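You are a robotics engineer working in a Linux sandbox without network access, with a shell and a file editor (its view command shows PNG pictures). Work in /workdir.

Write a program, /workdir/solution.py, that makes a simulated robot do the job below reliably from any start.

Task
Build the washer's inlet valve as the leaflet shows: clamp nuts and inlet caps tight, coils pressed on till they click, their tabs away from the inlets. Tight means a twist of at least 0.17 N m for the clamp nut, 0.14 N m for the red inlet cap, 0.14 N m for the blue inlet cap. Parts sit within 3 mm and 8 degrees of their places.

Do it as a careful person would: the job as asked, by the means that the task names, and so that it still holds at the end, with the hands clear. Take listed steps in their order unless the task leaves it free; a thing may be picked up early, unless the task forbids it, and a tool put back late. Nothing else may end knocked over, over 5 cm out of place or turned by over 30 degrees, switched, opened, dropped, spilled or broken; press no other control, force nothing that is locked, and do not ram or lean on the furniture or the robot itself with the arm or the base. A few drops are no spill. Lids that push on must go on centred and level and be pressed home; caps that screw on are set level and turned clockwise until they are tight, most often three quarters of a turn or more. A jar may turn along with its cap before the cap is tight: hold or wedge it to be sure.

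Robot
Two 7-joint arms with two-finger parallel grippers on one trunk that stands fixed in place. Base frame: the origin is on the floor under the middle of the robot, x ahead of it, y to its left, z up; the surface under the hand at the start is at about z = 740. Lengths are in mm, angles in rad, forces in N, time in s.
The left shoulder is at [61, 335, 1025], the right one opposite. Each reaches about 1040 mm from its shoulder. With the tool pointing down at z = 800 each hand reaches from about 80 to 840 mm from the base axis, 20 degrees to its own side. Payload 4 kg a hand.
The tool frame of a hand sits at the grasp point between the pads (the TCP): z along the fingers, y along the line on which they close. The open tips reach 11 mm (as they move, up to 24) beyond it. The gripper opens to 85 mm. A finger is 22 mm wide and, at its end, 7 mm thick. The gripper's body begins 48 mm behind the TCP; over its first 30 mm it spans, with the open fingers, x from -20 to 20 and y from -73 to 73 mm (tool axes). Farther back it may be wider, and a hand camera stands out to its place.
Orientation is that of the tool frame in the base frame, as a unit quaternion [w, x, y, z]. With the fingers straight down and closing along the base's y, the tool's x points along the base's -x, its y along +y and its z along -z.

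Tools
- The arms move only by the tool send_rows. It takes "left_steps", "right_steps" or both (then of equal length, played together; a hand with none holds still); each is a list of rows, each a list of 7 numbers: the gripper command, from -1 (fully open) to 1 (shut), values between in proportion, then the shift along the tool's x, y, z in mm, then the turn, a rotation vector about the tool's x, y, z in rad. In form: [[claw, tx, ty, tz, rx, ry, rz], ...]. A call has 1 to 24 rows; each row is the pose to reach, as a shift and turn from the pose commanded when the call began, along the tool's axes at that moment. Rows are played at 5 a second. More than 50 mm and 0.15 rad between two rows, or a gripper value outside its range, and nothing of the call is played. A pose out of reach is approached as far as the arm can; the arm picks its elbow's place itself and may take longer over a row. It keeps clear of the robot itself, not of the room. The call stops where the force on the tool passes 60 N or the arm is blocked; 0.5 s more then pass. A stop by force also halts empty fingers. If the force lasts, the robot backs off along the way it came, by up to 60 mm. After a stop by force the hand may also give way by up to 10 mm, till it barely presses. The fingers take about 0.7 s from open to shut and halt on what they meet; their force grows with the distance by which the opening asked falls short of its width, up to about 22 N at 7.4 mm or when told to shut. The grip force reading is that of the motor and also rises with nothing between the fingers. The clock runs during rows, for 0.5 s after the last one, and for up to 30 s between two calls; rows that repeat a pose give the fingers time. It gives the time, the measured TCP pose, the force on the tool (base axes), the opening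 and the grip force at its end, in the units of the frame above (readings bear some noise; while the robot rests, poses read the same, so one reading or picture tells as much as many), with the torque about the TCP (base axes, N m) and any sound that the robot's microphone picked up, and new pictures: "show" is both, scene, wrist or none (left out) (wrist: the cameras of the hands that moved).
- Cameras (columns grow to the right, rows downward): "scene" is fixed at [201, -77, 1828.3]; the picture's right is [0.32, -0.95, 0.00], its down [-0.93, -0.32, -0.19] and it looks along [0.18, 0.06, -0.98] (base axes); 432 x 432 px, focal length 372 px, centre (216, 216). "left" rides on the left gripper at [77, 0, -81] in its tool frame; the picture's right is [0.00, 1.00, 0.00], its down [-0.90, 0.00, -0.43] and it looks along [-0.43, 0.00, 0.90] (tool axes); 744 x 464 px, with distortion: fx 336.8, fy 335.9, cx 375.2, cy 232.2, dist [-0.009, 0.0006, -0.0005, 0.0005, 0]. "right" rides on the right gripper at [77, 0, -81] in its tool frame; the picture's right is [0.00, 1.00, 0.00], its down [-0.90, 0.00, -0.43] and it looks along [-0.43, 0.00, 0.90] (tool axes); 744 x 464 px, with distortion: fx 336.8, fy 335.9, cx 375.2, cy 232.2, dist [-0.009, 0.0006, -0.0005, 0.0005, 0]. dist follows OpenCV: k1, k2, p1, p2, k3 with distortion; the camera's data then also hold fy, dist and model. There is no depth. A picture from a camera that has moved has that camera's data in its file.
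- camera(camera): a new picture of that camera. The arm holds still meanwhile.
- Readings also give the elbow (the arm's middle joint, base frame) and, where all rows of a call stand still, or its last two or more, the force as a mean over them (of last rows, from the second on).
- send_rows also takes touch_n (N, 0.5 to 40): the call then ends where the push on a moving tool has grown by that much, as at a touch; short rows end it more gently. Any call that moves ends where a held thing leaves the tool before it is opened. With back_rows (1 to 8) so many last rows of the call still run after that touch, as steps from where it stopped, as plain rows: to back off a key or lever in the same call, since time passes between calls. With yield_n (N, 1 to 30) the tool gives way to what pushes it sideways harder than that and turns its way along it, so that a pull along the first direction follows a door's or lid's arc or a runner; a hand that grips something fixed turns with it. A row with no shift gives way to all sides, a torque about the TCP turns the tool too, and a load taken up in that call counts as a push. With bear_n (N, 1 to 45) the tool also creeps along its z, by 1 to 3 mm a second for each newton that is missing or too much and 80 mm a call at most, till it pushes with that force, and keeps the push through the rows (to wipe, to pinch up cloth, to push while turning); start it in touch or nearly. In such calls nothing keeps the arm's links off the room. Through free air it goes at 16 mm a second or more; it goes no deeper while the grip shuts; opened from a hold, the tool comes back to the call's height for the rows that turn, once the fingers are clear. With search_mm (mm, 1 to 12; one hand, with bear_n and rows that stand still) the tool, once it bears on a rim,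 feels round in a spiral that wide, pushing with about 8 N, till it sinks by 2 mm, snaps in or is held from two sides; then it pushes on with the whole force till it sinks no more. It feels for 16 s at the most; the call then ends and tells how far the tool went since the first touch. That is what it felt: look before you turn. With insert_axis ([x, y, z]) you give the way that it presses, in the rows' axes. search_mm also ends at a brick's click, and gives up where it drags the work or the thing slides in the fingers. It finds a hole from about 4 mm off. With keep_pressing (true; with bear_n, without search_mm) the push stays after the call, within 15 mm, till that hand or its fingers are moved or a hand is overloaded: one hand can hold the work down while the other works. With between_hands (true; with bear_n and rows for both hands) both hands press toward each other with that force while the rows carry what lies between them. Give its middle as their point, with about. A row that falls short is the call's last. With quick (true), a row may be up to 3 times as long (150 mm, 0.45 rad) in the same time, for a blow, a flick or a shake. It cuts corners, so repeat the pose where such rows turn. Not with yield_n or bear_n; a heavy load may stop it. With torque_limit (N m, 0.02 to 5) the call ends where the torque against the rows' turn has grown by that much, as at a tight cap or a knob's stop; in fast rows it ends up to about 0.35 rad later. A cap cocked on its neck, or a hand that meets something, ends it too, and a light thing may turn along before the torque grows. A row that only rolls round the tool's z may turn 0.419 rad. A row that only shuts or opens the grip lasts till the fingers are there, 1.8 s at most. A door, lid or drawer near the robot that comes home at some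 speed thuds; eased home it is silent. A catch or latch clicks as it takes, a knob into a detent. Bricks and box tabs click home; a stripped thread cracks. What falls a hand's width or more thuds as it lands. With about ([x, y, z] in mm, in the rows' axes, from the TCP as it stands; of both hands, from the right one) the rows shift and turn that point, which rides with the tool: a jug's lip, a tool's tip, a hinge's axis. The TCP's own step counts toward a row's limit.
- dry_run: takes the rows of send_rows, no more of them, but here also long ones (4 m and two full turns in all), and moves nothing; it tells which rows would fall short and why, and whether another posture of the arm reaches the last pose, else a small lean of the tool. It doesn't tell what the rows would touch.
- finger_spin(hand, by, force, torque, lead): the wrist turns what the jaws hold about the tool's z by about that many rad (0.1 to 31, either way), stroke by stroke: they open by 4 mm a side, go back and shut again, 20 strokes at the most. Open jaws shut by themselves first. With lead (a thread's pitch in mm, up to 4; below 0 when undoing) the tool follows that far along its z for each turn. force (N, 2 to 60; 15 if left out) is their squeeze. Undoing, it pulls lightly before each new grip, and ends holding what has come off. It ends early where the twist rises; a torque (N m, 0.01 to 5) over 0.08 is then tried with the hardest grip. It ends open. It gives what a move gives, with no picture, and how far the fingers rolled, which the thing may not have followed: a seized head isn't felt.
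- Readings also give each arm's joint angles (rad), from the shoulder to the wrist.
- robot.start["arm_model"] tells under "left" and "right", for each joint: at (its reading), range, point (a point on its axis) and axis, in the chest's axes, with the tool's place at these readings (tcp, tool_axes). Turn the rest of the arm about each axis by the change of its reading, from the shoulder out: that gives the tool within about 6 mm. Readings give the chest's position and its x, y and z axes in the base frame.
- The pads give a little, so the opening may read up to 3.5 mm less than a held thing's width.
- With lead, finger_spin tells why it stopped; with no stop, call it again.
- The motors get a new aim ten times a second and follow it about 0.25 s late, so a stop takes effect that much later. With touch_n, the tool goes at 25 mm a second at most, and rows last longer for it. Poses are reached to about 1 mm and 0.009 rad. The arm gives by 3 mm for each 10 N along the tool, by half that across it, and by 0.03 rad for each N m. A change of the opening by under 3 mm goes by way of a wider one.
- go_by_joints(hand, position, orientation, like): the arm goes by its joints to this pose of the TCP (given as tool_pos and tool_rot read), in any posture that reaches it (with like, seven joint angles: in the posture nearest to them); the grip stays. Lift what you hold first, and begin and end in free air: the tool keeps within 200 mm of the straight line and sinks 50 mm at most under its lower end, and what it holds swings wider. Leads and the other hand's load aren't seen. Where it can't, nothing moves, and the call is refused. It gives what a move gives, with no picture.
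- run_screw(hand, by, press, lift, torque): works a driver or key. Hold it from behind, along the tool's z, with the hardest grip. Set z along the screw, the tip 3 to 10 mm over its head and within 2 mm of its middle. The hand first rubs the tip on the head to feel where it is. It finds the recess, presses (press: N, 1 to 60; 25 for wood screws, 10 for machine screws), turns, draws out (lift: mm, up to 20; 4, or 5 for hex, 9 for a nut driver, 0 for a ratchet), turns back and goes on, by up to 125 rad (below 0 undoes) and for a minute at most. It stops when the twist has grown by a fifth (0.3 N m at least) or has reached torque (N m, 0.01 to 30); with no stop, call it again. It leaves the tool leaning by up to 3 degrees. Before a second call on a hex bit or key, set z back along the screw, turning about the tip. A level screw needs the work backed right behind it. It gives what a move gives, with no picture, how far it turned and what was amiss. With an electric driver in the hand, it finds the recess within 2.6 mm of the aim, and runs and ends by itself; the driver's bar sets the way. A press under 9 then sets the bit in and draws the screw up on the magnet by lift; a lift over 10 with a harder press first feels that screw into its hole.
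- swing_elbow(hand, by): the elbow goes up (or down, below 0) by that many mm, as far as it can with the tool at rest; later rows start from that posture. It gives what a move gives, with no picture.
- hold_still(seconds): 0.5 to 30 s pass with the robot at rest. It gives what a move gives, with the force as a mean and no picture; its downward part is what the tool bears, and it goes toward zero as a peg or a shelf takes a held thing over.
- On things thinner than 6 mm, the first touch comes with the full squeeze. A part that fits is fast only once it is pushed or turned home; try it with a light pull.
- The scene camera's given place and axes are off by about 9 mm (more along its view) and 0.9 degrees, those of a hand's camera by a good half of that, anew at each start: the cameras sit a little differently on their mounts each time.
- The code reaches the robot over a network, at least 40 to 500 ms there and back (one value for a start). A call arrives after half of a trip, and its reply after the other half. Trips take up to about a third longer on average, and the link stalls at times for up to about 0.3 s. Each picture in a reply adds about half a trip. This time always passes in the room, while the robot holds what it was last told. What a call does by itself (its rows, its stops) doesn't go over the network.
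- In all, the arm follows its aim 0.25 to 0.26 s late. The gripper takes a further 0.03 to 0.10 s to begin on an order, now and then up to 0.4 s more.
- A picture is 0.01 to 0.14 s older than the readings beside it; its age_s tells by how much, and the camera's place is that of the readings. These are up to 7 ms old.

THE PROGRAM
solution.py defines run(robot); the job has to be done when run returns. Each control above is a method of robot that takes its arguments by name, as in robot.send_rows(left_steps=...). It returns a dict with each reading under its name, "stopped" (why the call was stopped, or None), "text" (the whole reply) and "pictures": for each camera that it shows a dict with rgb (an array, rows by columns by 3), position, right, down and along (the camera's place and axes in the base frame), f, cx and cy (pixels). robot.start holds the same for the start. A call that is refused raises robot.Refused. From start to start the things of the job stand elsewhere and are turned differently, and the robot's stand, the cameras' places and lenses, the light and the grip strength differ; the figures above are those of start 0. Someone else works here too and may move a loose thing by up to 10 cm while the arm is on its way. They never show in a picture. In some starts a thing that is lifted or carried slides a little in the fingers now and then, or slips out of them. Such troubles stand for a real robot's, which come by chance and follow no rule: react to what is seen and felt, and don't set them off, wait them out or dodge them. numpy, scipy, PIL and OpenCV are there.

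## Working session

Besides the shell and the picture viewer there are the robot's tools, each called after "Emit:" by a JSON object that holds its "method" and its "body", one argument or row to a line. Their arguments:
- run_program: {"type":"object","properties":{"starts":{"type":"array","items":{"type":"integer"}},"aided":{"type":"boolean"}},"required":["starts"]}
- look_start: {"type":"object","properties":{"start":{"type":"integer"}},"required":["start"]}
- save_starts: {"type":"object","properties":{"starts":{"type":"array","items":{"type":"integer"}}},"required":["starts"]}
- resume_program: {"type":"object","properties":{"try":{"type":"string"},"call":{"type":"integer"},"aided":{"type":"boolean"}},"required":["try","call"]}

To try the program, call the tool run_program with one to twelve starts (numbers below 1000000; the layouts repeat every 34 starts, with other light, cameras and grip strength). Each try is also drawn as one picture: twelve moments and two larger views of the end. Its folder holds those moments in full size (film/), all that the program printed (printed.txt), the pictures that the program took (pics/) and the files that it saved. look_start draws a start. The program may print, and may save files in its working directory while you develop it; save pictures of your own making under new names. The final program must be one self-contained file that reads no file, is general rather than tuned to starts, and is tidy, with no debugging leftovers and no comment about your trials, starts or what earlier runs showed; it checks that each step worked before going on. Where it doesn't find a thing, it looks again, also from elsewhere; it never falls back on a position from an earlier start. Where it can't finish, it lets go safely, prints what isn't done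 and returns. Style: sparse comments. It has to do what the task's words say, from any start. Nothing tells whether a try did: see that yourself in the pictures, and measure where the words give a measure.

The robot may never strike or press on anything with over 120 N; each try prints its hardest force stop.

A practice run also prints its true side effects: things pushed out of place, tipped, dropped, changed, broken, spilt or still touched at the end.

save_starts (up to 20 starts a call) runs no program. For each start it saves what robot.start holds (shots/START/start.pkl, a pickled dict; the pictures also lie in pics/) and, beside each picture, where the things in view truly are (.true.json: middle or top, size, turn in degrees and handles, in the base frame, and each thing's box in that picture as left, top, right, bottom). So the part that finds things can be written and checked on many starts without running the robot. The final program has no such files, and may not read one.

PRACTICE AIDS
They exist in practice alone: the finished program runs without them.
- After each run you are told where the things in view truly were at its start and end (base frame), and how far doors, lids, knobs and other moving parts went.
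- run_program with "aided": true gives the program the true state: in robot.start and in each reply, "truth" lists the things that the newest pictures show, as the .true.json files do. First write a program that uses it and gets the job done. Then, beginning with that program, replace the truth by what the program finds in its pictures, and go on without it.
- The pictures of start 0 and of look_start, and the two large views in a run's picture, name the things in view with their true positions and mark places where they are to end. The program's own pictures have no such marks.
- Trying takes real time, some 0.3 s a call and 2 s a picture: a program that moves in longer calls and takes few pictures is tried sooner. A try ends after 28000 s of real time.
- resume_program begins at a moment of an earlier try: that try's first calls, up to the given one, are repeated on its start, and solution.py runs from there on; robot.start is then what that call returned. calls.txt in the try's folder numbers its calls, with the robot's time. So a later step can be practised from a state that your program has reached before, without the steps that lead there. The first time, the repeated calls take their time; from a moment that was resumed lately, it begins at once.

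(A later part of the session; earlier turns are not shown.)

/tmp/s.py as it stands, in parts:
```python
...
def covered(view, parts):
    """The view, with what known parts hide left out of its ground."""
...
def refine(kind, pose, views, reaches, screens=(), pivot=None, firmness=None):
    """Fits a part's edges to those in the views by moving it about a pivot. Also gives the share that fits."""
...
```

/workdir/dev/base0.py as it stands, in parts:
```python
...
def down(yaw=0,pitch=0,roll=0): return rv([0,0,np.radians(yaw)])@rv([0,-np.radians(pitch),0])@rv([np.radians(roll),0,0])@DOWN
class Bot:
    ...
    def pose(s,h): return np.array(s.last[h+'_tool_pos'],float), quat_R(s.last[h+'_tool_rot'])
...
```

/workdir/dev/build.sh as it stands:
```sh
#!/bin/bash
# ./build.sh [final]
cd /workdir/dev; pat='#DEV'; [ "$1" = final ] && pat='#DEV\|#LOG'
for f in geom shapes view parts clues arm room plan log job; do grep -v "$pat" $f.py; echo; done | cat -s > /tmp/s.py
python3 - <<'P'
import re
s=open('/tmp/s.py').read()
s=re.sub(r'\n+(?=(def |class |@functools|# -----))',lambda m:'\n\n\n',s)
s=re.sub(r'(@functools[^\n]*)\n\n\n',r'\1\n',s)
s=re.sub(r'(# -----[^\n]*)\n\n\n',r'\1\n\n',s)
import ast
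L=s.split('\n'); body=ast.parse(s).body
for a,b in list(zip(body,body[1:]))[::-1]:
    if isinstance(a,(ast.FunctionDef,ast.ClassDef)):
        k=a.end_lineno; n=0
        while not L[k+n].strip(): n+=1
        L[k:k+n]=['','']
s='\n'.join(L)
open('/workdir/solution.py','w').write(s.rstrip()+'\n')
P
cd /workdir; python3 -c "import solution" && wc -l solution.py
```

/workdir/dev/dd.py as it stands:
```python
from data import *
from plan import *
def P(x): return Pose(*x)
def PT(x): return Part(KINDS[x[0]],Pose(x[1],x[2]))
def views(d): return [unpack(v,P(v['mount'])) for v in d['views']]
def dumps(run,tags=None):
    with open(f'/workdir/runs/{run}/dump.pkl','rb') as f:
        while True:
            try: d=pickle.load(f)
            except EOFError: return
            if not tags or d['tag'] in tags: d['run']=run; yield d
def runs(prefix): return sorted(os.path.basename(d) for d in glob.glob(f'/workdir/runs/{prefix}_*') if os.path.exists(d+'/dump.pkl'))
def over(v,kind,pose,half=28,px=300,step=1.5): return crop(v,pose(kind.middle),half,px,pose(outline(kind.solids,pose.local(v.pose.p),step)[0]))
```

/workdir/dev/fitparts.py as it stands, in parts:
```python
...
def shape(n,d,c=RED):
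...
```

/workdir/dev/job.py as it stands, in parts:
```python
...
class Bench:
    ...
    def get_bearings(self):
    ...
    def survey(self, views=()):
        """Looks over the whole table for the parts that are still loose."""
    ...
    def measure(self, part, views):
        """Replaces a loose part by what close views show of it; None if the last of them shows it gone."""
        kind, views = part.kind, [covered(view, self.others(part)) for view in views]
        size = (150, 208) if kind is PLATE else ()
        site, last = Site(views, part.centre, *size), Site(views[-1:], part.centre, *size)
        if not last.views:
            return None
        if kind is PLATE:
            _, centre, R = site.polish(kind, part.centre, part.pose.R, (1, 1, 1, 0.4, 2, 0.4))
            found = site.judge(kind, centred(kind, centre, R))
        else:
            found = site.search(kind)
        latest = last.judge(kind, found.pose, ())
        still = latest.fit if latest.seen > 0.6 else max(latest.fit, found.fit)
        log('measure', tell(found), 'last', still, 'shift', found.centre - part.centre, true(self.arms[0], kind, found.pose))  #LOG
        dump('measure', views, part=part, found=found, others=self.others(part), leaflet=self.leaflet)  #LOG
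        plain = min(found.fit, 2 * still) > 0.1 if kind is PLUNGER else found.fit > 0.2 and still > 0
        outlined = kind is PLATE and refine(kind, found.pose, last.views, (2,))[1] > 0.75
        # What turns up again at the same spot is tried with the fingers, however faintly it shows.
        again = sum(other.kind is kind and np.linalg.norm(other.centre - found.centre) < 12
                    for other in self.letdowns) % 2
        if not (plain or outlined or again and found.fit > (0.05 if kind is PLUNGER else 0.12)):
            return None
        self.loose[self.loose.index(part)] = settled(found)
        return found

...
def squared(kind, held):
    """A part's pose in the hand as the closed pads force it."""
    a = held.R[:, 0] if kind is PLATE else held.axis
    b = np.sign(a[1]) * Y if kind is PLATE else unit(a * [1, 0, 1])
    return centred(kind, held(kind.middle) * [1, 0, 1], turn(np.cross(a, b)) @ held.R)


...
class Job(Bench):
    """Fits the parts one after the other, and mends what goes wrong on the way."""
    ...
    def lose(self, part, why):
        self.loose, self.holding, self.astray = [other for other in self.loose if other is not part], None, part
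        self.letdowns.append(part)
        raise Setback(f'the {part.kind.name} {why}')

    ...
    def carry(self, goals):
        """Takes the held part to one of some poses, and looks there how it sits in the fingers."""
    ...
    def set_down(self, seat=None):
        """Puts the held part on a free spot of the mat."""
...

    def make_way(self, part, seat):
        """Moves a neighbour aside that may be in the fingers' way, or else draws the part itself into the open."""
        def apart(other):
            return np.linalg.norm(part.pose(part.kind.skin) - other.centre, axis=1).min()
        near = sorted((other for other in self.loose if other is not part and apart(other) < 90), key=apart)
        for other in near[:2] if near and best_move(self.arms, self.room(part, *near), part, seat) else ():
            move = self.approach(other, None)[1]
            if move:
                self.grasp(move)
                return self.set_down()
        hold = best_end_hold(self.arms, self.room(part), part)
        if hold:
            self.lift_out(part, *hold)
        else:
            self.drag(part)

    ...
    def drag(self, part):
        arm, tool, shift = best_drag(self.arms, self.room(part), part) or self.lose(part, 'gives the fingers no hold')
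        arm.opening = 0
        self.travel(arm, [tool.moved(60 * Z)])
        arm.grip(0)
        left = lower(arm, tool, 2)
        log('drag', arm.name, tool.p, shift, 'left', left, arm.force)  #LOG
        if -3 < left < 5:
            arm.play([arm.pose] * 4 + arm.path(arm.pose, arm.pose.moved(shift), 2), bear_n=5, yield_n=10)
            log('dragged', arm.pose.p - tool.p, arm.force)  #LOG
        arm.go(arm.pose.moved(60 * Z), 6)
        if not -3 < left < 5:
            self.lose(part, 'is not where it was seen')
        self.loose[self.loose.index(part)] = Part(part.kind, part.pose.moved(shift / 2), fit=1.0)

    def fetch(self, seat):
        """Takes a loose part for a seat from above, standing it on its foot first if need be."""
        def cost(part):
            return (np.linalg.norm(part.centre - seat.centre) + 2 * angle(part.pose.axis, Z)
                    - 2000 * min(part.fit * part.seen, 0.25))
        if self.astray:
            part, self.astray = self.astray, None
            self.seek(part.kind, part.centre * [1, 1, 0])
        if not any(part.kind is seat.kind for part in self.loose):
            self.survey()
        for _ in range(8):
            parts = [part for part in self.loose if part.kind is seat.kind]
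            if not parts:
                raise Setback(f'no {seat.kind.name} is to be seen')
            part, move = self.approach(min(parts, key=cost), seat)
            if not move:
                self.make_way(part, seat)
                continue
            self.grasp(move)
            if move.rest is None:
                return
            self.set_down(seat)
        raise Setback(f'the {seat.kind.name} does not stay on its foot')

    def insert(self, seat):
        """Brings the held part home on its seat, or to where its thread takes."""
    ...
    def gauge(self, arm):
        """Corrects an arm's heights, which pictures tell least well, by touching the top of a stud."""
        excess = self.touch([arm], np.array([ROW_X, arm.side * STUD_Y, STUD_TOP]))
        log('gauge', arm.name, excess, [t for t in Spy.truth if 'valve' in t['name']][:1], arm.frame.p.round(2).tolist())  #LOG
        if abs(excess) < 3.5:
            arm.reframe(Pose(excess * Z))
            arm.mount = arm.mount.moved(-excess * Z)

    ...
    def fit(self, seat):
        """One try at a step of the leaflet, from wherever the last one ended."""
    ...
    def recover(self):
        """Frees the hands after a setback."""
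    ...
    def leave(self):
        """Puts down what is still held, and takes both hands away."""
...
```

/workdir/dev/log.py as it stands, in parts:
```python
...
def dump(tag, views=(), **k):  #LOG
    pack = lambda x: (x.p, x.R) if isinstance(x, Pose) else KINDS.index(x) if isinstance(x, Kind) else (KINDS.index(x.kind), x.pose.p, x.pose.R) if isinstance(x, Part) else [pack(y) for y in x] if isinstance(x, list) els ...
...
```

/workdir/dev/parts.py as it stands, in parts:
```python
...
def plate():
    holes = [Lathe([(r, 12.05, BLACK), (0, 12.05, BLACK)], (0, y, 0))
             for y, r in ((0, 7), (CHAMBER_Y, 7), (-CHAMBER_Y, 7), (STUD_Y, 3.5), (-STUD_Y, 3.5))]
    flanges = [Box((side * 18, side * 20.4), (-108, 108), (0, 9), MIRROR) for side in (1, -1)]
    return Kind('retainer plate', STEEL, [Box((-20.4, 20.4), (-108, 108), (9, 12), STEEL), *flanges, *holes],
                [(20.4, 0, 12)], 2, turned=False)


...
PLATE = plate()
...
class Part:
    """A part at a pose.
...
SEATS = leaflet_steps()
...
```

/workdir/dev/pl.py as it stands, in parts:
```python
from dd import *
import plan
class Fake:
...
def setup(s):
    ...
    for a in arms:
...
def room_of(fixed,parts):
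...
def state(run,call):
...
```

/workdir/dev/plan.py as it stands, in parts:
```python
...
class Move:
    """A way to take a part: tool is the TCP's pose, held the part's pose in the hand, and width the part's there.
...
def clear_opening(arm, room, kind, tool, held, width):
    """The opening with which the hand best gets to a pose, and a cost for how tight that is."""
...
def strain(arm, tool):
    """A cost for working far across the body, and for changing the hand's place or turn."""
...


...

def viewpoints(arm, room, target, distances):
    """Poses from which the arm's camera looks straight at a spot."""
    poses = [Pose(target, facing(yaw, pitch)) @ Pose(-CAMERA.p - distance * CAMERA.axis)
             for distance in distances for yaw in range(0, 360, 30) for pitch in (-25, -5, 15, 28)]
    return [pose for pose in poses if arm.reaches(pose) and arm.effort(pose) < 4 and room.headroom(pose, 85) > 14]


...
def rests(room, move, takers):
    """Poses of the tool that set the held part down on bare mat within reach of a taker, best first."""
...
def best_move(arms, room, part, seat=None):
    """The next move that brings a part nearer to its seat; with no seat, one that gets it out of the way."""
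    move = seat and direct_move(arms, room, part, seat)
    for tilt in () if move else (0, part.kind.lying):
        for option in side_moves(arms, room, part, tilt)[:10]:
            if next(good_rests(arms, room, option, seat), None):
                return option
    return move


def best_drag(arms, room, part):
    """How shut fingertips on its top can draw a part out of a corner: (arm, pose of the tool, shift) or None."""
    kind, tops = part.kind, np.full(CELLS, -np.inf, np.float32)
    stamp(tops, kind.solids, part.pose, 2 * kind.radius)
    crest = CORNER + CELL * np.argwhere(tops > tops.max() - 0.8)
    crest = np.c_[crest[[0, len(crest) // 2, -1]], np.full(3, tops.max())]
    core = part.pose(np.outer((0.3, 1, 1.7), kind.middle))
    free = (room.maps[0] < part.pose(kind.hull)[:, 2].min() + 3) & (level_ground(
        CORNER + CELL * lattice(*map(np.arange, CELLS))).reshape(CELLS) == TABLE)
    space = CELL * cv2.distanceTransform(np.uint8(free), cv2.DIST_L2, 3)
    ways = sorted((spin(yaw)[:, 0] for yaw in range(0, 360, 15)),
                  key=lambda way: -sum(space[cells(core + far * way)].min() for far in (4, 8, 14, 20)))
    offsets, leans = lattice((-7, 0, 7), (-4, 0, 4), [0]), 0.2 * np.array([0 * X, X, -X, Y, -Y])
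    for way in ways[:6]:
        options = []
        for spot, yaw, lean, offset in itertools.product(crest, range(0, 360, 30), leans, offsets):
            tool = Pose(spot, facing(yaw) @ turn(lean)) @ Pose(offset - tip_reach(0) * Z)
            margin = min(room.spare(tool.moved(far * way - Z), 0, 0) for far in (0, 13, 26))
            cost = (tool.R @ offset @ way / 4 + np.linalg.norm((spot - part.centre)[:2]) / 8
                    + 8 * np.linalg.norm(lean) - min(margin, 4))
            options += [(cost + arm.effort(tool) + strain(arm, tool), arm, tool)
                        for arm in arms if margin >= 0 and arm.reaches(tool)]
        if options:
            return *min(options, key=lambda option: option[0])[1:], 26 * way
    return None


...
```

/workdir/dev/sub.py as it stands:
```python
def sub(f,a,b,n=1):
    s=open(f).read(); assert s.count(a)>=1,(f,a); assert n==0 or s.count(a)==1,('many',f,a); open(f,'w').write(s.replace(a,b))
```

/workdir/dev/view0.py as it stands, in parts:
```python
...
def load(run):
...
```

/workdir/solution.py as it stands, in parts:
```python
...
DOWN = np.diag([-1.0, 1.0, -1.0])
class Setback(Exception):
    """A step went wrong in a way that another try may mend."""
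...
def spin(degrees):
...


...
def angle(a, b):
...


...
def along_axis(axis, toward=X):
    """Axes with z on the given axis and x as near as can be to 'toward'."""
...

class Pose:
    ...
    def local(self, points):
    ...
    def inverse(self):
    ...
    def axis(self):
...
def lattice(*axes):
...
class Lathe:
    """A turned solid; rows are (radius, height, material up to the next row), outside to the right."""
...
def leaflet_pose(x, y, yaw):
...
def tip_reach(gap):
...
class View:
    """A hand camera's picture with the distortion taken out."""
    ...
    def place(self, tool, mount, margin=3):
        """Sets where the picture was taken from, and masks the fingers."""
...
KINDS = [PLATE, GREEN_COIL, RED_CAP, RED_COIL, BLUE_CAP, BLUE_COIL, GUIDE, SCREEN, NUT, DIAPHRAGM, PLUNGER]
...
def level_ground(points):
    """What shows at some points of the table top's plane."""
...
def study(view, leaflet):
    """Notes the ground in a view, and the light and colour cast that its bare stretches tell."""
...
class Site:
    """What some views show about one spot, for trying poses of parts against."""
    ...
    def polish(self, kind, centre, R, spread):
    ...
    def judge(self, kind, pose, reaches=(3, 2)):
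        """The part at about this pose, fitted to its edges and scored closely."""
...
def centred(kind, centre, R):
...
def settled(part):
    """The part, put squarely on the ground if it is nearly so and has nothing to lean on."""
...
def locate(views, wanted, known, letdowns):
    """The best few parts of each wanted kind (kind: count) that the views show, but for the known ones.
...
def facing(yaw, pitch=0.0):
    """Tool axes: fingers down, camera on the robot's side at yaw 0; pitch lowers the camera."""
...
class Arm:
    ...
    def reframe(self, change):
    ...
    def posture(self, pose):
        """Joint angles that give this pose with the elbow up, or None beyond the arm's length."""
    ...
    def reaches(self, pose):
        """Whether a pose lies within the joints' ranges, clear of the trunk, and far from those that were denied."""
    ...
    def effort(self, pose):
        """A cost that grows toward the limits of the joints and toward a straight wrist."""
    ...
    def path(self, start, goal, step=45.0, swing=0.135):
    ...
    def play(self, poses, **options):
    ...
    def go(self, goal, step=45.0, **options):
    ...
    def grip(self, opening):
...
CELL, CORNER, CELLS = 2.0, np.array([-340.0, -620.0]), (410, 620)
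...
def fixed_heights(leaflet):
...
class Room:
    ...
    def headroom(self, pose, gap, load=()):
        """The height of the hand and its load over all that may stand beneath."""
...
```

View /workdir/tmp/b.png

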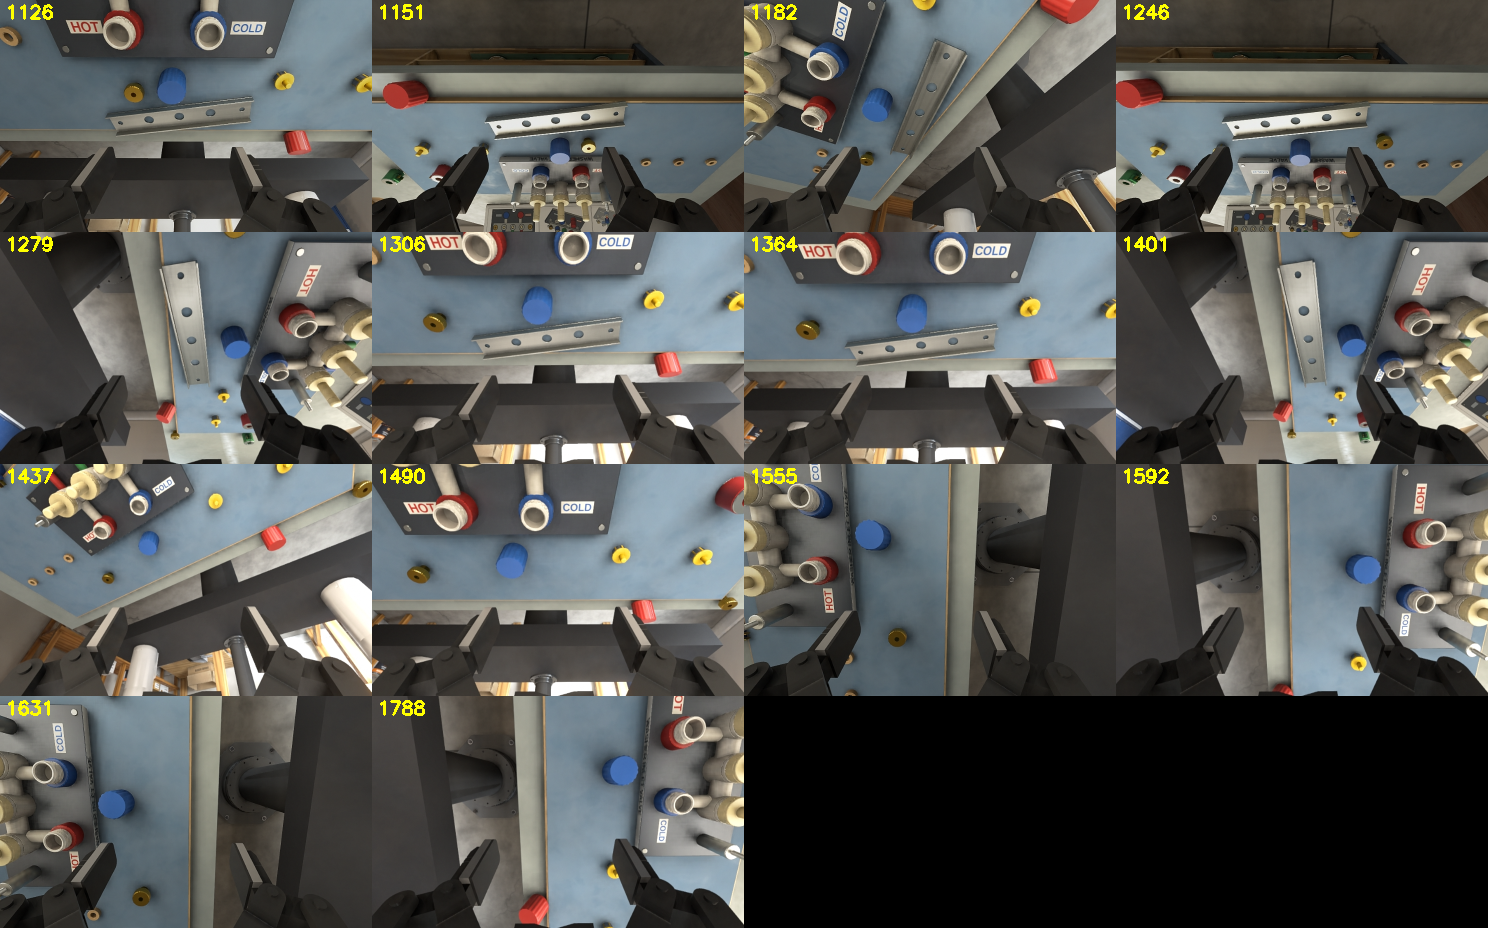

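```bash
cd /workdir/dev && cat > e.py <<'E'
from sub import sub
sub('parts.py', """    holes = [Lathe([(r, 12.05, BLACK), (0, 12.05, BLACK)], (0, y, 0))
             for y, r in""", """    holes = [Lathe([(r, z, colour), (0, z, colour)], (0, y, 0)) for z, colour in ((12.05, BLACK), (8.95, MIRROR))
             for y, r in""")
sub('plan.py', '''def viewpoints(arm''', '''def plate_hold(yaw, shift):
    return Pose((0, shift, PLATE.tips + tip_reach(2 * PLATE.bands[0][0])), facing(yaw))


def upturned_move(arms, room, part):
    """The best hold on a plate that lies upside down. It is off the middle, which leaves room for the other hand."""
    mirrored, width, options = centred(PLATE, part.centre, part.pose.R @ DOWN), 2 * PLATE.bands[0][0], [(np.inf, None)]
    for arm, (yaw, shift) in itertools.product(arms, lattice((90, 270), (18, -18, 28, -28))):
        tool = mirrored @ plate_hold(yaw, shift)
        held = tool.inverse() @ part.pose
        opening, tightness = clear_opening(arm, room, PLATE, tool, held, width)
        if opening:
            options.append((abs(shift) / 4 + tightness + strain(arm, tool) + arm.effort(tool),
                            Move(arm, part, tool, held, width, opening, 180)))
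    return min(options, key=lambda option: option[0])[1]


def other_hold(tool, held, yaw):
    """The pose in which a second hand takes a held plate from its flat side, beside the first hand's fingers."""
    shift = held.inverse().p[1]
    return tool @ held @ plate_hold(yaw, shift - 36 * np.sign(shift))


def meetings(giver, taker, room, held):
    """(pose of the giver, yaw of the other hold), best first, for two level hands that face each other over the mat."""
    options = []
    for x, y, z, skew, roll in lattice((-110, -40), (-190, 0, 190), (190, 230), (-25, 0, 25), (0, 90, 180, 270)):
        tool = Pose((x, y, z), along_axis(spin(skew) @ Y * -giver.side, Z) @ spin(roll))
        if not giver.reaches(tool) or room.headroom(tool, 85, [held(PLATE.hull)]) < 14:
            continue
        for yaw in (90, 270):
            other = other_hold(tool, held, yaw)
            if all(arm.reaches(pose @ Pose(-back * Z)) for arm, pose in ((giver, tool), (taker, other)) for back in (0, 70)):
                options.append((giver.effort(tool) + taker.effort(other) + z / 40 + (y == 0), tool, yaw))
    return [option[1:] for option in sorted(options, key=lambda option: option[0])]


def viewpoints(arm''')
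sub('plan.py', """    for tilt in () if move else (0, part.kind.lying):""", """    if part.kind is PLATE:
        return upturned_move(arms, room, part) if seat and angle(part.pose.axis, Z) > 155 else move
    for tilt in () if move else (0, part.kind.lying):""")
sub('plan.py', """    offsets, leans = lattice((-7, 0, 7)""", """    ways = [way for way in ways if (level_ground(part.pose(kind.hull) + 45 * way) == TABLE).all()]
    offsets, leans = lattice((-7, 0, 7)""")
sub('job.py', """            _, centre, R = site.polish(kind, part.centre, part.pose.R, (1, 1, 1, 0.4, 2, 0.4))
            found = site.judge(kind, centred(kind, centre, R))
""", """            _, centre, R = site.polish(kind, part.centre, part.pose.R, (1, 1, 1, 0.4, 2, 0.4))
            found = site.judge(kind, centred(kind, centre, R))
            found = found  #LOG
""")
sub('job.py', """            if move.rest is None:
                return
            self.set_down(seat)
""", """            if move.rest is None:
                return
            if seat.kind is PLATE:
                return self.hand_over()
            self.set_down(seat)
""")
sub('job.py', '''    def make_way(self''', '''    def hand_over(self):
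        """Turns the upturned plate over by passing it to the other hand, which takes it from its flat side."""
        move, room = self.holding, self.room()
        giver, taker = move.arm, self.arms[move.arm is self.arms[0]]
        options = meetings(giver, taker, room, move.held)
        goal = self.carry(tool for tool, _ in options)
        tool = other_hold(giver.pose, move.held, next(yaw for tool, yaw in options if tool is goal))
        taker.opening = move.width + 20
        route = room.route(taker, tool @ Pose(-70 * Z))
        log('meeting', giver.name, goal.p, goal.axis, len(options), bool(route), giver.joints)  #LOG
        if route and not taker.play(route)['stopped']:
            taker.go(tool, 4, touch_n=3)
            log('taker', tool.local(taker.pose.p), taker.joints, taker.force)  #LOG
            if np.linalg.norm(taker.pose.p - tool.p) < 2.5:
                taker.grip(0)
        taken = abs(taker.gap - move.width) < 3.5
        if taken:
            held = squared(PLATE, taker.pose.inverse() @ giver.pose @ move.held)
            self.holding = Move(taker, move.part, taker.pose, held, move.width, move.width + 20)
        free = giver if taken else taker
        free.grip(move.width + 20)
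        free.go(free.pose @ Pose(-70 * Z), 8)
        log('handed', taken, taker.gap, giver.gap, taker.force)  #LOG
        if not taken:
            giver.denied.append(goal)
            raise Setback('the other hand did not get hold of the plate')

    def make_way(self''')
sub('job.py', """        arm, tool, shift = best_drag(self.arms, self.room(part), part) or self.lose(part, 'gives the fingers no hold')
""", """        way = part.kind is not PLATE and best_drag(self.arms, self.room(part), part)
        arm, tool, shift = way or self.lose(part, 'gives the fingers no hold')
""")
E
PYTHONPATH=. python3 e.py && ./build.sh && cat > tq.py <<'E'
from pl import *
import time
arms=setup(64); room=room_of(fixed_heights(leaflet_pose(207,0,0)),SEATS[:9])
part=Part(PLATE,centred(PLATE,np.array([-160,0,6.]),spin(10)@DOWN))
for s in (64,46,54,48,49):
  arms=setup(s); t=time.time(); m=best_move(arms,room,part,SEATS[9]); print(s,m and (m.arm.name,m.tool.p.round(),m.opening))
  if m:
    taker=arms[m.arm is arms[0]]; o=meetings(m.arm,taker,room,m.held); print(len(o),time.time()-t,len(list(itertools.islice(rests(room,m,arms),3))))
    for tool,yaw in o[:2]: print('  ',tool.p,tool.axis.round(2),tool.R[:,0].round(1),m.arm.posture(tool).round(1),taker.posture(other_hold(tool,m.held,yaw)).round(1),tool.local(other_hold(tool,m.held,yaw).p).round(1))
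E
python3 tq.py; python3 - <<'E'
import pickle,json,numpy as np
st=pickle.load(open('/workdir/shots/30/start.pkl','rb'))
am=json.loads(json.dumps(st['arm_model'],default=lambda a:np.array(a).tolist()))
open('/workdir/solution.py','a').write(f'''

def run(robot):
    robot.start.setdefault('arm_model', {am!r})
    robot = Spy(robot); job = Job(robot)
    for arm in job.arms: arm.go(Pose((*arm.pose.p[:2], 1060), arm.pose.R))
    for arm in job.arms: arm.go(Pose((440, arm.side * 200, 1060), facing(0)))
    robot.start['pictures'] = {{arm.name: robot.camera(camera=arm.name)['pictures'][arm.name] for arm in job.arms}}
    job.fitted = SEATS[:9]
    job.get_bearings(); job.survey()
    for arm in job.arms: job.gauge(arm)
    for _ in range(2):
        try:
            job.fit(SEATS[9]); break
        except Setback as e:
            print(e); log('SETBACK', e); job.recover()
    job.leave()
''')
E
```

```text
2317 solution.py
64 ('left', array([-163.,   18.,   25.]), np.float64(54.8))
150 0.17759013175964355 3
   [-110. -190.  190.] [ 0. -1.  0.] [-0.  0. -1.] [ 0.5  1.   0.   1.9  1.1 -1.5  3. ] [-0.5  1.1  0.   1.9 -1.1  1.6 -0.1] [36.  -0.  37.1]
   [-110. -190.  190.] [ 0. -1.  0.] [-0.  0. -1.] [ 0.5  1.   0.   1.9  1.1 -1.5  3. ] [-0.5  1.1  0.   1.9 -1.1  1.6  3. ] [36.  -0.  37.1]
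46 ('left', array([-163.,   18.,   25.]), np.float64(54.8))
136 0.1937549114227295 3
   [-110. -190.  190.] [ 0. -1.  0.] [-0.  0. -1.] [ 0.4  1.1  0.   1.6  1.2 -1.4  2.7] [-0.4  1.2  0.   1.6 -1.2  1.7 -0.4] [36.  -0.  37.1]
   [-110. -190.  190.] [ 0. -1.  0.] [-0.  0. -1.] [ 0.4  1.1  0.   1.6  1.2 -1.4  2.7] [-0.4  1.2  0.   1.6 -1.2  1.7  2.8] [36.  -0.  37.1]
54 ('left', array([-163.,   18.,   25.]), np.float64(54.8))
105 0.14896106719970703 3
   [-110. -190.  190.] [-0.42 -0.91  0.  ] [-0.  0. -1.] [ 0.6  1.1  0.   1.4  1.4 -1.5  2.6] [-1.   1.1  0.   2.2 -1.   1.5  0.2] [36.   0.  37.1]
   [-110. -190.  190.] [-0.42 -0.91  0.  ] [-0.  0. -1.] [ 0.6  1.1  0.   1.4  1.4 -1.5  2.6] [-1.   1.1  0.   2.2 -1.   1.5 -3. ] [36.   0.  37.1]
48 ('left', array([-163.,   18.,   25.]), np.float64(54.8))
98 0.159881591796875 3
   [-110. -190.  190.] [ 0. -1.  0.] [-0.  0. -1.] [ 0.2  1.   0.   1.7  1.4 -1.5  2.8] [-0.2  1.1  0.   1.7 -1.4  1.6 -0.3] [36.  -0.  37.1]
   [-110. -190.  190.] [ 0. -1.  0.] [-0.  0. -1.] [ 0.2  1.   0.   1.7  1.4 -1.5  2.8] [-0.2  1.1  0.   1.7 -1.4  1.6  2.8] [36.  -0.  37.1]
49 ('left', array([-163.,   18.,   25.]), np.float64(54.8))
112 0.19640636444091797 3
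   [-110. -190.  190.] [ 0. -1.  0.] [-0.  0. -1.] [ 0.6  1.   0.   2.1  1.  -1.5  3.1] [-0.5  1.1  0.   2.1 -1.   1.6  0. ] [36.  -0.  37.1]
   [-110. -190.  190.] [ 0. -1.  0.] [-0.  0. -1.] [ 0.6  1.   0.   2.1  1.  -1.5  3.1] [-0.5  1.1  0.   2.1 -1.   1.6 -3.1] [36.  -0.  37.1]
```

Emit:
{"method": "resume_program", "body": {
  "try": "runs/033_start64",
  "call": 566,
  "aided": true
}}

```text
start 64: the program ran to its end; ended at 1211 s after 222 calls; force stops 0; side effects: none; picture: runs/034_start64/film.png
truly, at the start (base frame, mm): rubber diaphragm middle [704.0, 296.0, 746.0], turned -12.0 degrees; steel plunger middle [628.0, 317.0, 764.0], turned 126.0 degrees; plunger guide middle [658.0, 72.0, 762.0], turned -114.0 degrees; rubber diaphragm middle [651.0, 409.0, 746.0], turned 66.0 degrees; steel plunger middle [323.0, 234.0, 752.0], turned -89.0 degrees; plunger guide middle [427.0, 348.0, 774.0], turned -51.0 degrees; rubber diaphragm middle [365.0, 416.0, 746.0], turned 89.0 degrees; steel plunger middle [670.0, 30.0, 752.0], turned 118.0 degrees; plunger guide middle [453.0, 172.0, 774.0], turned 44.0 degrees; retainer plate middle [342.0, -11.0, 758.0], turned -80.0 degrees; filter screen middle [438.0, -241.0, 764.0], turned -110.0 degrees; filter screen middle [441.0, -133.0, 764.0], turned 47.0 degrees; red solenoid coil middle [516.0, -243.0, 765.0], turned -160.0 degrees; green solenoid coil middle [549.0, -366.0, 753.0], turned 13.0 degrees; blue solenoid coil middle [650.0, 147.0, 753.0], turned 84.0 degrees; clamp nut middle [425.0, 57.0, 762.0], turned -112.0 degrees
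truly, at the end (base frame, mm): plunger guide middle [560.0, 58.0, 818.0], turned -114.0 degrees; plunger guide middle [560.0, -38.0, 818.0], turned -172.0 degrees; plunger guide middle [559.0, 10.0, 818.0], turned 74.0 degrees; retainer plate middle [559.0, 11.0, 804.0], turned -90.0 degrees; filter screen middle [438.0, -241.0, 764.0], turned -110.0 degrees; filter screen middle [441.0, -133.0, 764.0], turned 47.0 degrees; red solenoid coil middle [516.0, -243.0, 765.0], turned -160.0 degrees; green solenoid coil middle [549.0, -366.0, 753.0], turned 13.0 degrees; blue solenoid coil middle [650.0, 147.0, 753.0], turned 84.0 degrees; clamp nut middle [425.0, 57.0, 762.0], turned -112.0 degrees; red inlet cap middle [321.0, -202.0, 762.0], turned 52.0 degrees; clamp nut middle [334.0, -351.0, 750.0], turned -159.0 degrees; blue inlet cap middle [436.0, 8.0, 768.0], turned 59.0 degrees; valve body middle [536.0, 10.0, 787.0], turned -90.0 degrees; valve job board middle [490.0, 10.0, 749.0], turned -90.0 degrees
the retainer plate gives the fingers no hold
```

```bash
cd /workdir; cut -c1-230 runs/034_start64/log.txt | grep -v 'survey .*\(coil\|cap\|nut\|screen\)' | head -60
```

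```text
7 875 valve [533.3 -2.3 752. ] 0.46625906
21 902 calibrate left [ 2.5 12. 0.5] [ 9.9 0. -8.9] 0.66
36 925 calibrate right [ 2.7 11.9 0.9] [ 2.6 1.3 -8.3] 0.63
36 925 leaflet [187. -9.7 -12. ] 1.75 0.51750195
73 954 sharpen right [ 0. 0. -0.1] 0.28 [-0.4 0. -0.1] 0.63
111 985 sharpen left [-0.1 0.1 -0.3] 0.16 [-0.4 0.2 0.1] 0.65
111 985 survey 24 10 of 10 MB 255
123 1028 gauge left -0.05 [{'name': 'valve body', 'centre': [536.0, 10.0, 787.0], 'size': [240.0, 130.0, 70.0], 'yaw': -90.0, 'tilt': 0, 'foot_top_z': [752.0, 822.0]}] [535.78, 9.75, 752.24]
138 1052 gauge right -0.72 [{'name': 'valve body', 'centre': [536.0, 10.0, 787.0], 'size': [240.0, 130.0, 70.0], 'yaw': -90.0, 'tilt': 0, 'foot_top_z': [752.0, 822.0]}] [535.99, 9.62, 752.8]
150 1074 measure retainer plate [-160.7 -9.4 5.7] tilt 178 sc 6753 fit 0.48 seen 0.97 lead 0 last 0.55 shift [-0.3 -0.1 0.3] TRUE-est [-0.1 -0.3 0.2] tilt 180
153 1076 measure retainer plate [-160.7 -9.3 5.5] tilt 178 sc 6769 fit 0.49 seen 0.96 lead 0 last 0.53 shift [-0. 0.1 -0.1] TRUE-est [-0. -0.4 0.3] tilt 180
153 1076 SETBACK the retainer plate gives the fingers no hold
163 1089 seek retainer plate [-160.8 -9.6 5.9] tilt 178 sc 6940 fit 0.48 seen 1.00 lead 0
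179 1126 measure retainer plate [-160.5 -9. 5.5] tilt 179 sc 6968 fit 0.50 seen 0.96 lead 0 last 0.58 shift [ 0.3 0.5 -0.4] TRUE-est [-0.3 -0.7 0.3] tilt 180
183 1135 grasp right gap 41.40 of 40.80 err [-0.4 -2.2 1. ] lean 1 F [-0.1 -1. 0.1] rest 180
189 1150 held retainer plate share 0.71 shift [ 0.7 0. -0.7] [0.2 0. 0. ] gap 41.40 TRUE-est [ 0.1 -0.1 0.8] tilt 90
190 1150 meeting right [-110. 190. 190.] [0. 1. 0.] 142 True [-0.1 1.4 -1.1 1.9 -1.9 0.5 0.3]
192 1157 taker [-0.5 -0.2 0.4] [-0.7 1.1 -0.2 1.9 -1. 1.5 2.9] [-0.7 -1.1 0.3]
195 1162 handed True 40.90 60.40 [-1. 0. 0.2]
202 1180 held retainer plate share 0.83 shift [ 0.4 -0. 0.5] [-0.5 0. 0. ] gap 40.90 TRUE-est [ 0.4 0.6 -0.5] tilt 1
210 1192 touch retainer plate [-0.8 0. 4.5] entry 31.05 F [ 0.8 -0.1 -1.7]
211 1194 press 5 {} [-0.8 0. 0. ] F [1.3 1.2 2.8]
212 1195 ease 1.30 1.20 2.80 -> [1.3 0.9 2.8]
213 1196 ease 1.30 0.90 2.80 -> [ 0.8 -0.3 2.9]
214 1197 ease 0.80 -0.30 2.90 -> [0.1 0.3 2.9]
215 1198 ease 0.10 0.30 2.90 -> [ 1.6 0.7 -0.4]
218 1201 verify retainer plate share 0.93 [-0.8 0.5 0. ] TRUE-est [-0.9 1.2 -0.4] tilt 0
```

```bash
cd /workdir/dev && cat > e.py <<'E'
from sub import sub
sub('job.py', "            found = found  #LOG\n", "")
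sub('plan.py', """def plate_hold(yaw, shift):
    return Pose((0, shift, PLATE.tips + tip_reach(2 * PLATE.bands[0][0])), facing(yaw))
""", """def plate_hold(yaw, shift, rise=0.0):
    return Pose((0, shift, PLATE.tips + rise + tip_reach(2 * PLATE.bands[0][0])), facing(yaw))
""")
sub('plan.py', """    mirrored, width, options = centred(PLATE, part.centre, part.pose.R @ DOWN), 2 * PLATE.bands[0][0], [(np.inf, None)]
    for arm, (yaw, shift) in itertools.product(arms, lattice((90, 270), (18, -18, 28, -28))):
        tool = mirrored @ plate_hold(yaw, shift)
        held = tool.inverse() @ part.pose
""", """    flip, width, options = centred(PLATE, PLATE.middle, DOWN), 2 * PLATE.bands[0][0], [(np.inf, None)]
    mirrored = settled(Part(PLATE, part.pose @ flip)).pose
    for arm, (yaw, shift, rise) in itertools.product(arms, lattice((90, 270), (18, -18, 28, -28), (0, 2.5))):
        hold = plate_hold(yaw, shift, rise)
        tool, held = mirrored @ hold, hold.inverse() @ flip
""")
sub('plan.py', "(abs(shift) / 4 + tightness", "(abs(shift) / 4 + rise + tightness")
E
PYTHONPATH=. python3 e.py && ./build.sh final && python3 lint.py && awk 'length>120' ../solution.py; cat > tq.py <<'E'
from pl import *
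import time, clues
if sys.argv[1]=='0':
  for call in (150,153,179):
    arms,room,part,others=state('034_start64',call); m=best_move(arms,room,part,SEATS[9])
    print(call,m and (m.arm.name,m.tool.p.round(1),m.opening,np.abs((m.tool@m.held)(PLATE.hull)-part.pose(PLATE.hull)).max().round(1),len(meetings(m.arm,arms[m.arm is arms[0]],room,m.held))))
R=(runs('034')+runs('032')+runs('030'))[int(sys.argv[1])::2]
for run in R:
    d=next(dumps(run,['survey'])); V=[study(v,P(d['leaflet'])) for v in views(d)]
    got=[]; old=Site.polish
    def spy(self,*a):
        r=old(self,*a); got.append(r); return r
    Site.polish=spy
    f=locate(V,{PLATE:1},[],[]); Site.polish=old
    up=max(g[0] for g in got[:4]); print(run,[(p.centre.round(),round(angle(p.pose.axis,Z)),round(p.fit,2)) for p in f],'upturned/upright %.2f'%(got[4][0]/up),flush=True)
E
(timeout 280 python3 tq.py 0 > ../tmp/q0.txt 2>&1 &  timeout 280 python3 tq.py 1 > ../tmp/q1.txt 2>&1; wait); cat ../tmp/q0.txt ../tmp/q1.txt | cut -c1-160
```

```text
2240 solution.py
unused globals ['run']
unused methods []
unused attrs set()
unused in votes {'layer'}
unused in edges {'eye'}
[]
            if all(arm.reaches(pose @ Pose(-back * Z)) for arm, pose in ((giver, tool), (taker, other)) for back in (0, 70)):
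150 ('right', array([-158.1,  -27.2,   24.6]), np.float64(54.800000000000004), np.float64(1.7), 146)
153 ('left', array([-163.3,    8.5,   24.6]), np.float64(54.800000000000004), np.float64(2.0), 150)
179 ('left', array([-163.1,    8.8,   24.6]), np.float64(54.800000000000004), np.float64(1.4), 150)
034_start64 [(array([-160.,   -9.,    5.]), 179, np.float64(0.5))] upturned/upright 1.09
032_start47 [(array([-149.,  -28.,    6.]), 2, np.float64(0.75))] upturned/upright 0.93
032_start49 [(array([-145.,   23.,    6.]), 1, np.float64(0.73))] upturned/upright 0.88
032_start51 [(array([-140.,    6.,    5.]), 1, np.float64(0.72))] upturned/upright 0.89
032_start53 [(array([-104.,   28.,    6.]), 0, np.float64(0.68))] upturned/upright 0.84
032_start55 [(array([-136.,  -64.,    6.]), 1, np.float64(0.76))] upturned/upright 0.88
030_start35 [(array([-194.,  126.,   -1.]), 17, np.float64(0.57))] upturned/upright 0.81
030_start37 [(array([-146.,    0.,    6.]), 1, np.float64(0.74))] upturned/upright 0.92
030_start39 [(array([-139.,  -21.,    6.]), 1, np.float64(0.75))] upturned/upright 0.89
030_start41 [(array([-193.,   69.,   -0.]), 20, np.float64(0.46))] upturned/upright 0.72
030_start45 [(array([-146.,   -0.,    6.]), 1, np.float64(0.74))] upturned/upright 0.90
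032_start46 [(array([-146.,   -0.,    6.]), 1, np.float64(0.73))] upturned/upright 0.93
032_start48 [(array([-111., -176.,    6.]), 1, np.float64(0.74))] upturned/upright 0.82
032_start50 [(array([-146.,   -0.,    6.]), 1, np.float64(0.74))] upturned/upright 0.92
032_start52 [(array([-151.,   36.,    6.]), 0, np.float64(0.75))] upturned/upright 0.90
032_start54 [(array([-175.,   41.,    6.]), 0, np.float64(0.67))] upturned/upright 0.86
030_start34 [(array([-146.,   -0.,    6.]), 4, np.float64(0.73))] upturned/upright 0.92
030_start36 [(array([-146.,    0.,    6.]), 1, np.float64(0.75))] upturned/upright 0.89
030_start38 [(array([-175., -104.,    5.]), 1, np.float64(0.7))] upturned/upright 0.79
030_start40 [(array([-160.,  -54.,    6.]), 2, np.float64(0.7))] upturned/upright 0.80
030_start43 [(array([-187.,   35.,   -0.]), 18, np.float64(0.45))] upturned/upright 0.78
```

```bash
cd /workdir/dev && cat > tq.py <<'E'
from pl import *
R=(['034_start64']*2+runs('032')+runs('030'))[int(sys.argv[1])::2]
for run in R:
    D=[d for d in dumps(run,['measure']) if d['part'][0]==0]
    if run.startswith('034'): D=D[int(sys.argv[1])::2]
    for d in D[:2]:
        oth=[PT(x) for x in d['others']]; V=[covered(study(v,P(d['leaflet'])),oth) for v in views(d)]; part=PT(d['part'])
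        site=Site(V,part.centre,150,208); out=[]
        for R0 in (part.pose.R,part.pose.R@DOWN):
            _,c,R1=site.polish(PLATE,part.centre,R0,(1,1,1,0.4,2,0.4)); f=site.judge(PLATE,centred(PLATE,c,R1))
            out.append((f.score,refine(PLATE,f.pose,site.views,(2,))[1]))
        print(run,len(V),'tilt %.0f'%angle(part.pose.axis,Z),'wrong/right score %.2f'%(out[1][0]/out[0][0]),'share right %.2f wrong %.2f'%(out[0][1],out[1][1]),flush=True)
E
(timeout 200 python3 tq.py 0 > ../tmp/q0.txt 2>&1 &  timeout 200 python3 tq.py 1 > ../tmp/q1.txt 2>&1; wait); cat ../tmp/q0.txt ../tmp/q1.txt | cut -c1-160
```

```text
034_start64 3 tilt 179 wrong/right score 0.80 share right 0.79 wrong 0.64
034_start64 3 tilt 178 wrong/right score 0.85 share right 0.76 wrong 0.55
032_start46 2 tilt 0 wrong/right score 0.76 share right 0.84 wrong 0.44
032_start48 2 tilt 0 wrong/right score 0.94 share right 0.81 wrong 0.39
032_start50 2 tilt 0 wrong/right score 0.81 share right 0.89 wrong 0.47
032_start52 2 tilt 0 wrong/right score 0.78 share right 0.78 wrong 0.38
032_start54 2 tilt 0 wrong/right score 0.89 share right 0.86 wrong 0.49
030_start34 2 tilt 0 wrong/right score 0.85 share right 0.92 wrong 0.58
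030_start36 2 tilt 0 wrong/right score 0.79 share right 0.83 wrong 0.40
030_start38 2 tilt 0 wrong/right score 0.83 share right 0.75 wrong 0.42
030_start40 2 tilt 0 wrong/right score 0.79 share right 0.83 wrong 0.38
030_start43 3 tilt 18 wrong/right score 0.70 share right 0.83 wrong 0.49
034_start64 4 tilt 178 wrong/right score 0.80 share right 0.79 wrong 0.57
032_start47 2 tilt 0 wrong/right score 0.78 share right 0.91 wrong 0.47
032_start49 2 tilt 0 wrong/right score 0.78 share right 0.92 wrong 0.50
032_start51 2 tilt 0 wrong/right score 0.80 share right 0.93 wrong 0.47
032_start53 2 tilt 0 wrong/right score 0.89 share right 0.89 wrong 0.36
032_start55 2 tilt 0 wrong/right score 0.78 share right 0.88 wrong 0.32
032_start55 2 tilt 0 wrong/right score 0.82 share right 0.89 wrong 0.41
030_start35 3 tilt 17 wrong/right score 0.67 share right 0.78 wrong 0.31
030_start35 3 tilt 17 wrong/right score 0.69 share right 0.69 wrong 0.37
030_start37 2 tilt 0 wrong/right score 0.79 share right 0.74 wrong 0.44
030_start39 2 tilt 0 wrong/right score 0.80 share right 0.83 wrong 0.42
030_start41 3 tilt 18 wrong/right score 0.73 share right 0.78 wrong 0.38
030_start45 2 tilt 0 wrong/right score 0.80 share right 0.74 wrong 0.34
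```

```bash
cd /workdir/dev && cat > e.py <<'E'
from sub import sub
sub('job.py', """            _, centre, R = site.polish(kind, part.centre, part.pose.R, (1, 1, 1, 0.4, 2, 0.4))
            found = site.judge(kind, centred(kind, centre, R))
""", """            sides = [site.polish(kind, part.centre, R, (1, 1, 1, 0.4, 2, 0.4)) for R in (part.pose.R, part.pose.R @ DOWN)]
            found = max((site.judge(kind, centred(kind, centre, R)) for _, centre, R in sides),
                        key=lambda side: side.score * refine(kind, side.pose, site.views, (2,))[1])
""".replace("sides = [site.polish(kind, part.centre, R, (1, 1, 1, 0.4, 2, 0.4)) for R in (part.pose.R, part.pose.R @ DOWN)]",
            "sides = [site.polish(kind, part.centre, R, (1, 1, 1, 0.4, 2, 0.4))\n                     for R in (part.pose.R, part.pose.R @ DOWN)]"))
sub('job.py', """        way = part.kind is not PLATE and best_drag(self.arms, self.room(part), part)
        arm, tool, shift = way or self.lose(part, 'gives the fingers no hold')
""", """        arm, tool, shift = best_drag(self.arms, self.room(part), part) or self.lose(part, 'gives the fingers no hold')
""")
sub('plan.py', """    kind, tops = part.kind, np.full(CELLS, -np.inf, np.float32)
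""", """    if part.kind is PLATE and angle(part.pose.axis, Z) > 25:
        return None
    kind, tops = part.kind, np.full(CELLS, -np.inf, np.float32)
""")
sub('plan.py', "for arm, pose in ((giver, tool), (taker, other)) for back in (0, 70)):", "for arm, pose in ((giver, tool), (taker, other))\n                   for back in (0, 70)):")
E
PYTHONPATH=. python3 e.py && ./build.sh final && python3 lint.py && awk 'length>120' ../solution.py; cat > tq.py <<'E'
import sys; sys.path.insert(0,'/workdir')
import solution as m, pickle, numpy as np, cv2
def dumps(run):
    with open(f'/workdir/runs/{run}/dump.pkl','rb') as f:
        while True:
            try: yield pickle.load(f)
            except EOFError: return
class Fake:
    start=pickle.load(open('/workdir/shots/30/start.pkl','rb'))
    class Refused(Exception): pass
def V(v):
    w=m.View.__new__(m.View); w.rgb=cv2.imdecode(v['png'],1); w.f,w.c,w.gap=v['f'],v['c'],v['gap']; w.size=w.rgb.shape[1::-1]
    return w.place(m.Pose(*v['tool']),m.Pose(*v['mount']))
PT=lambda x:m.Part(m.KINDS[x[0]],m.Pose(*x[1:]))
for run,xy in (('034_start64',(536,10)),('032_start48',(636,110)),('030_start41',(586,60))):
    D=[d for d in dumps(run) if d['tag']=='measure']; d=[d for d in D if d['part'][0]==0][0]
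    for flip in (np.eye(3),m.DOWN):
        job=m.Job(Fake); job.leaflet=m.Pose(*d['leaflet']); job.fixed=m.fixed_heights(job.leaflet)
        for a in job.arms: a.reframe(m.Pose([*xy,752]))
        p=PT(d['part']); p=m.Part(m.PLATE,m.centred(m.PLATE,p.centre,p.pose.R@flip)); job.loose=[PT(x) for x in d['others']]+[p]
        f=job.measure(p,[m.study(V(v),job.leaflet) for v in d['views']]); mv=m.best_move(job.arms,job.room(f),f,m.SEATS[9])
        print(run,f.centre.round(1),round(m.angle(f.pose.axis,m.Z)),mv and (mv.arm.name,mv.rest))
job.loose=[]; p=m.Part(m.PLUNGER,m.centred(m.PLUNGER,np.array([-48,124,4.]),m.along_axis(m.X))); g=m.best_drag(job.arms,job.room(),p); print('drag',g and g[2].round())
E
python3 tq.py; diff ../tmp/final_033.py ../solution.py | grep -c '^[<>]'
```

```text
2244 solution.py
unused globals ['run']
unused methods []
unused attrs set()
unused in votes {'layer'}
unused in edges {'eye'}
[]
034_start64 [-160.7   -9.4    5.7] 178 ('left', 180)
034_start64 [-160.7   -9.4    5.7] 178 ('left', 180)
032_start48 [-110.7 -175.9    6. ] 0 ('left', None)
032_start48 [-110.7 -175.9    6. ] 0 ('left', None)
030_start41 [-192.9   69.3   -0.4] 19 ('right', None)
030_start41 [-192.9   69.3   -0.4] 19 ('right', None)
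drag [ 7. 25.  0.]
78
```

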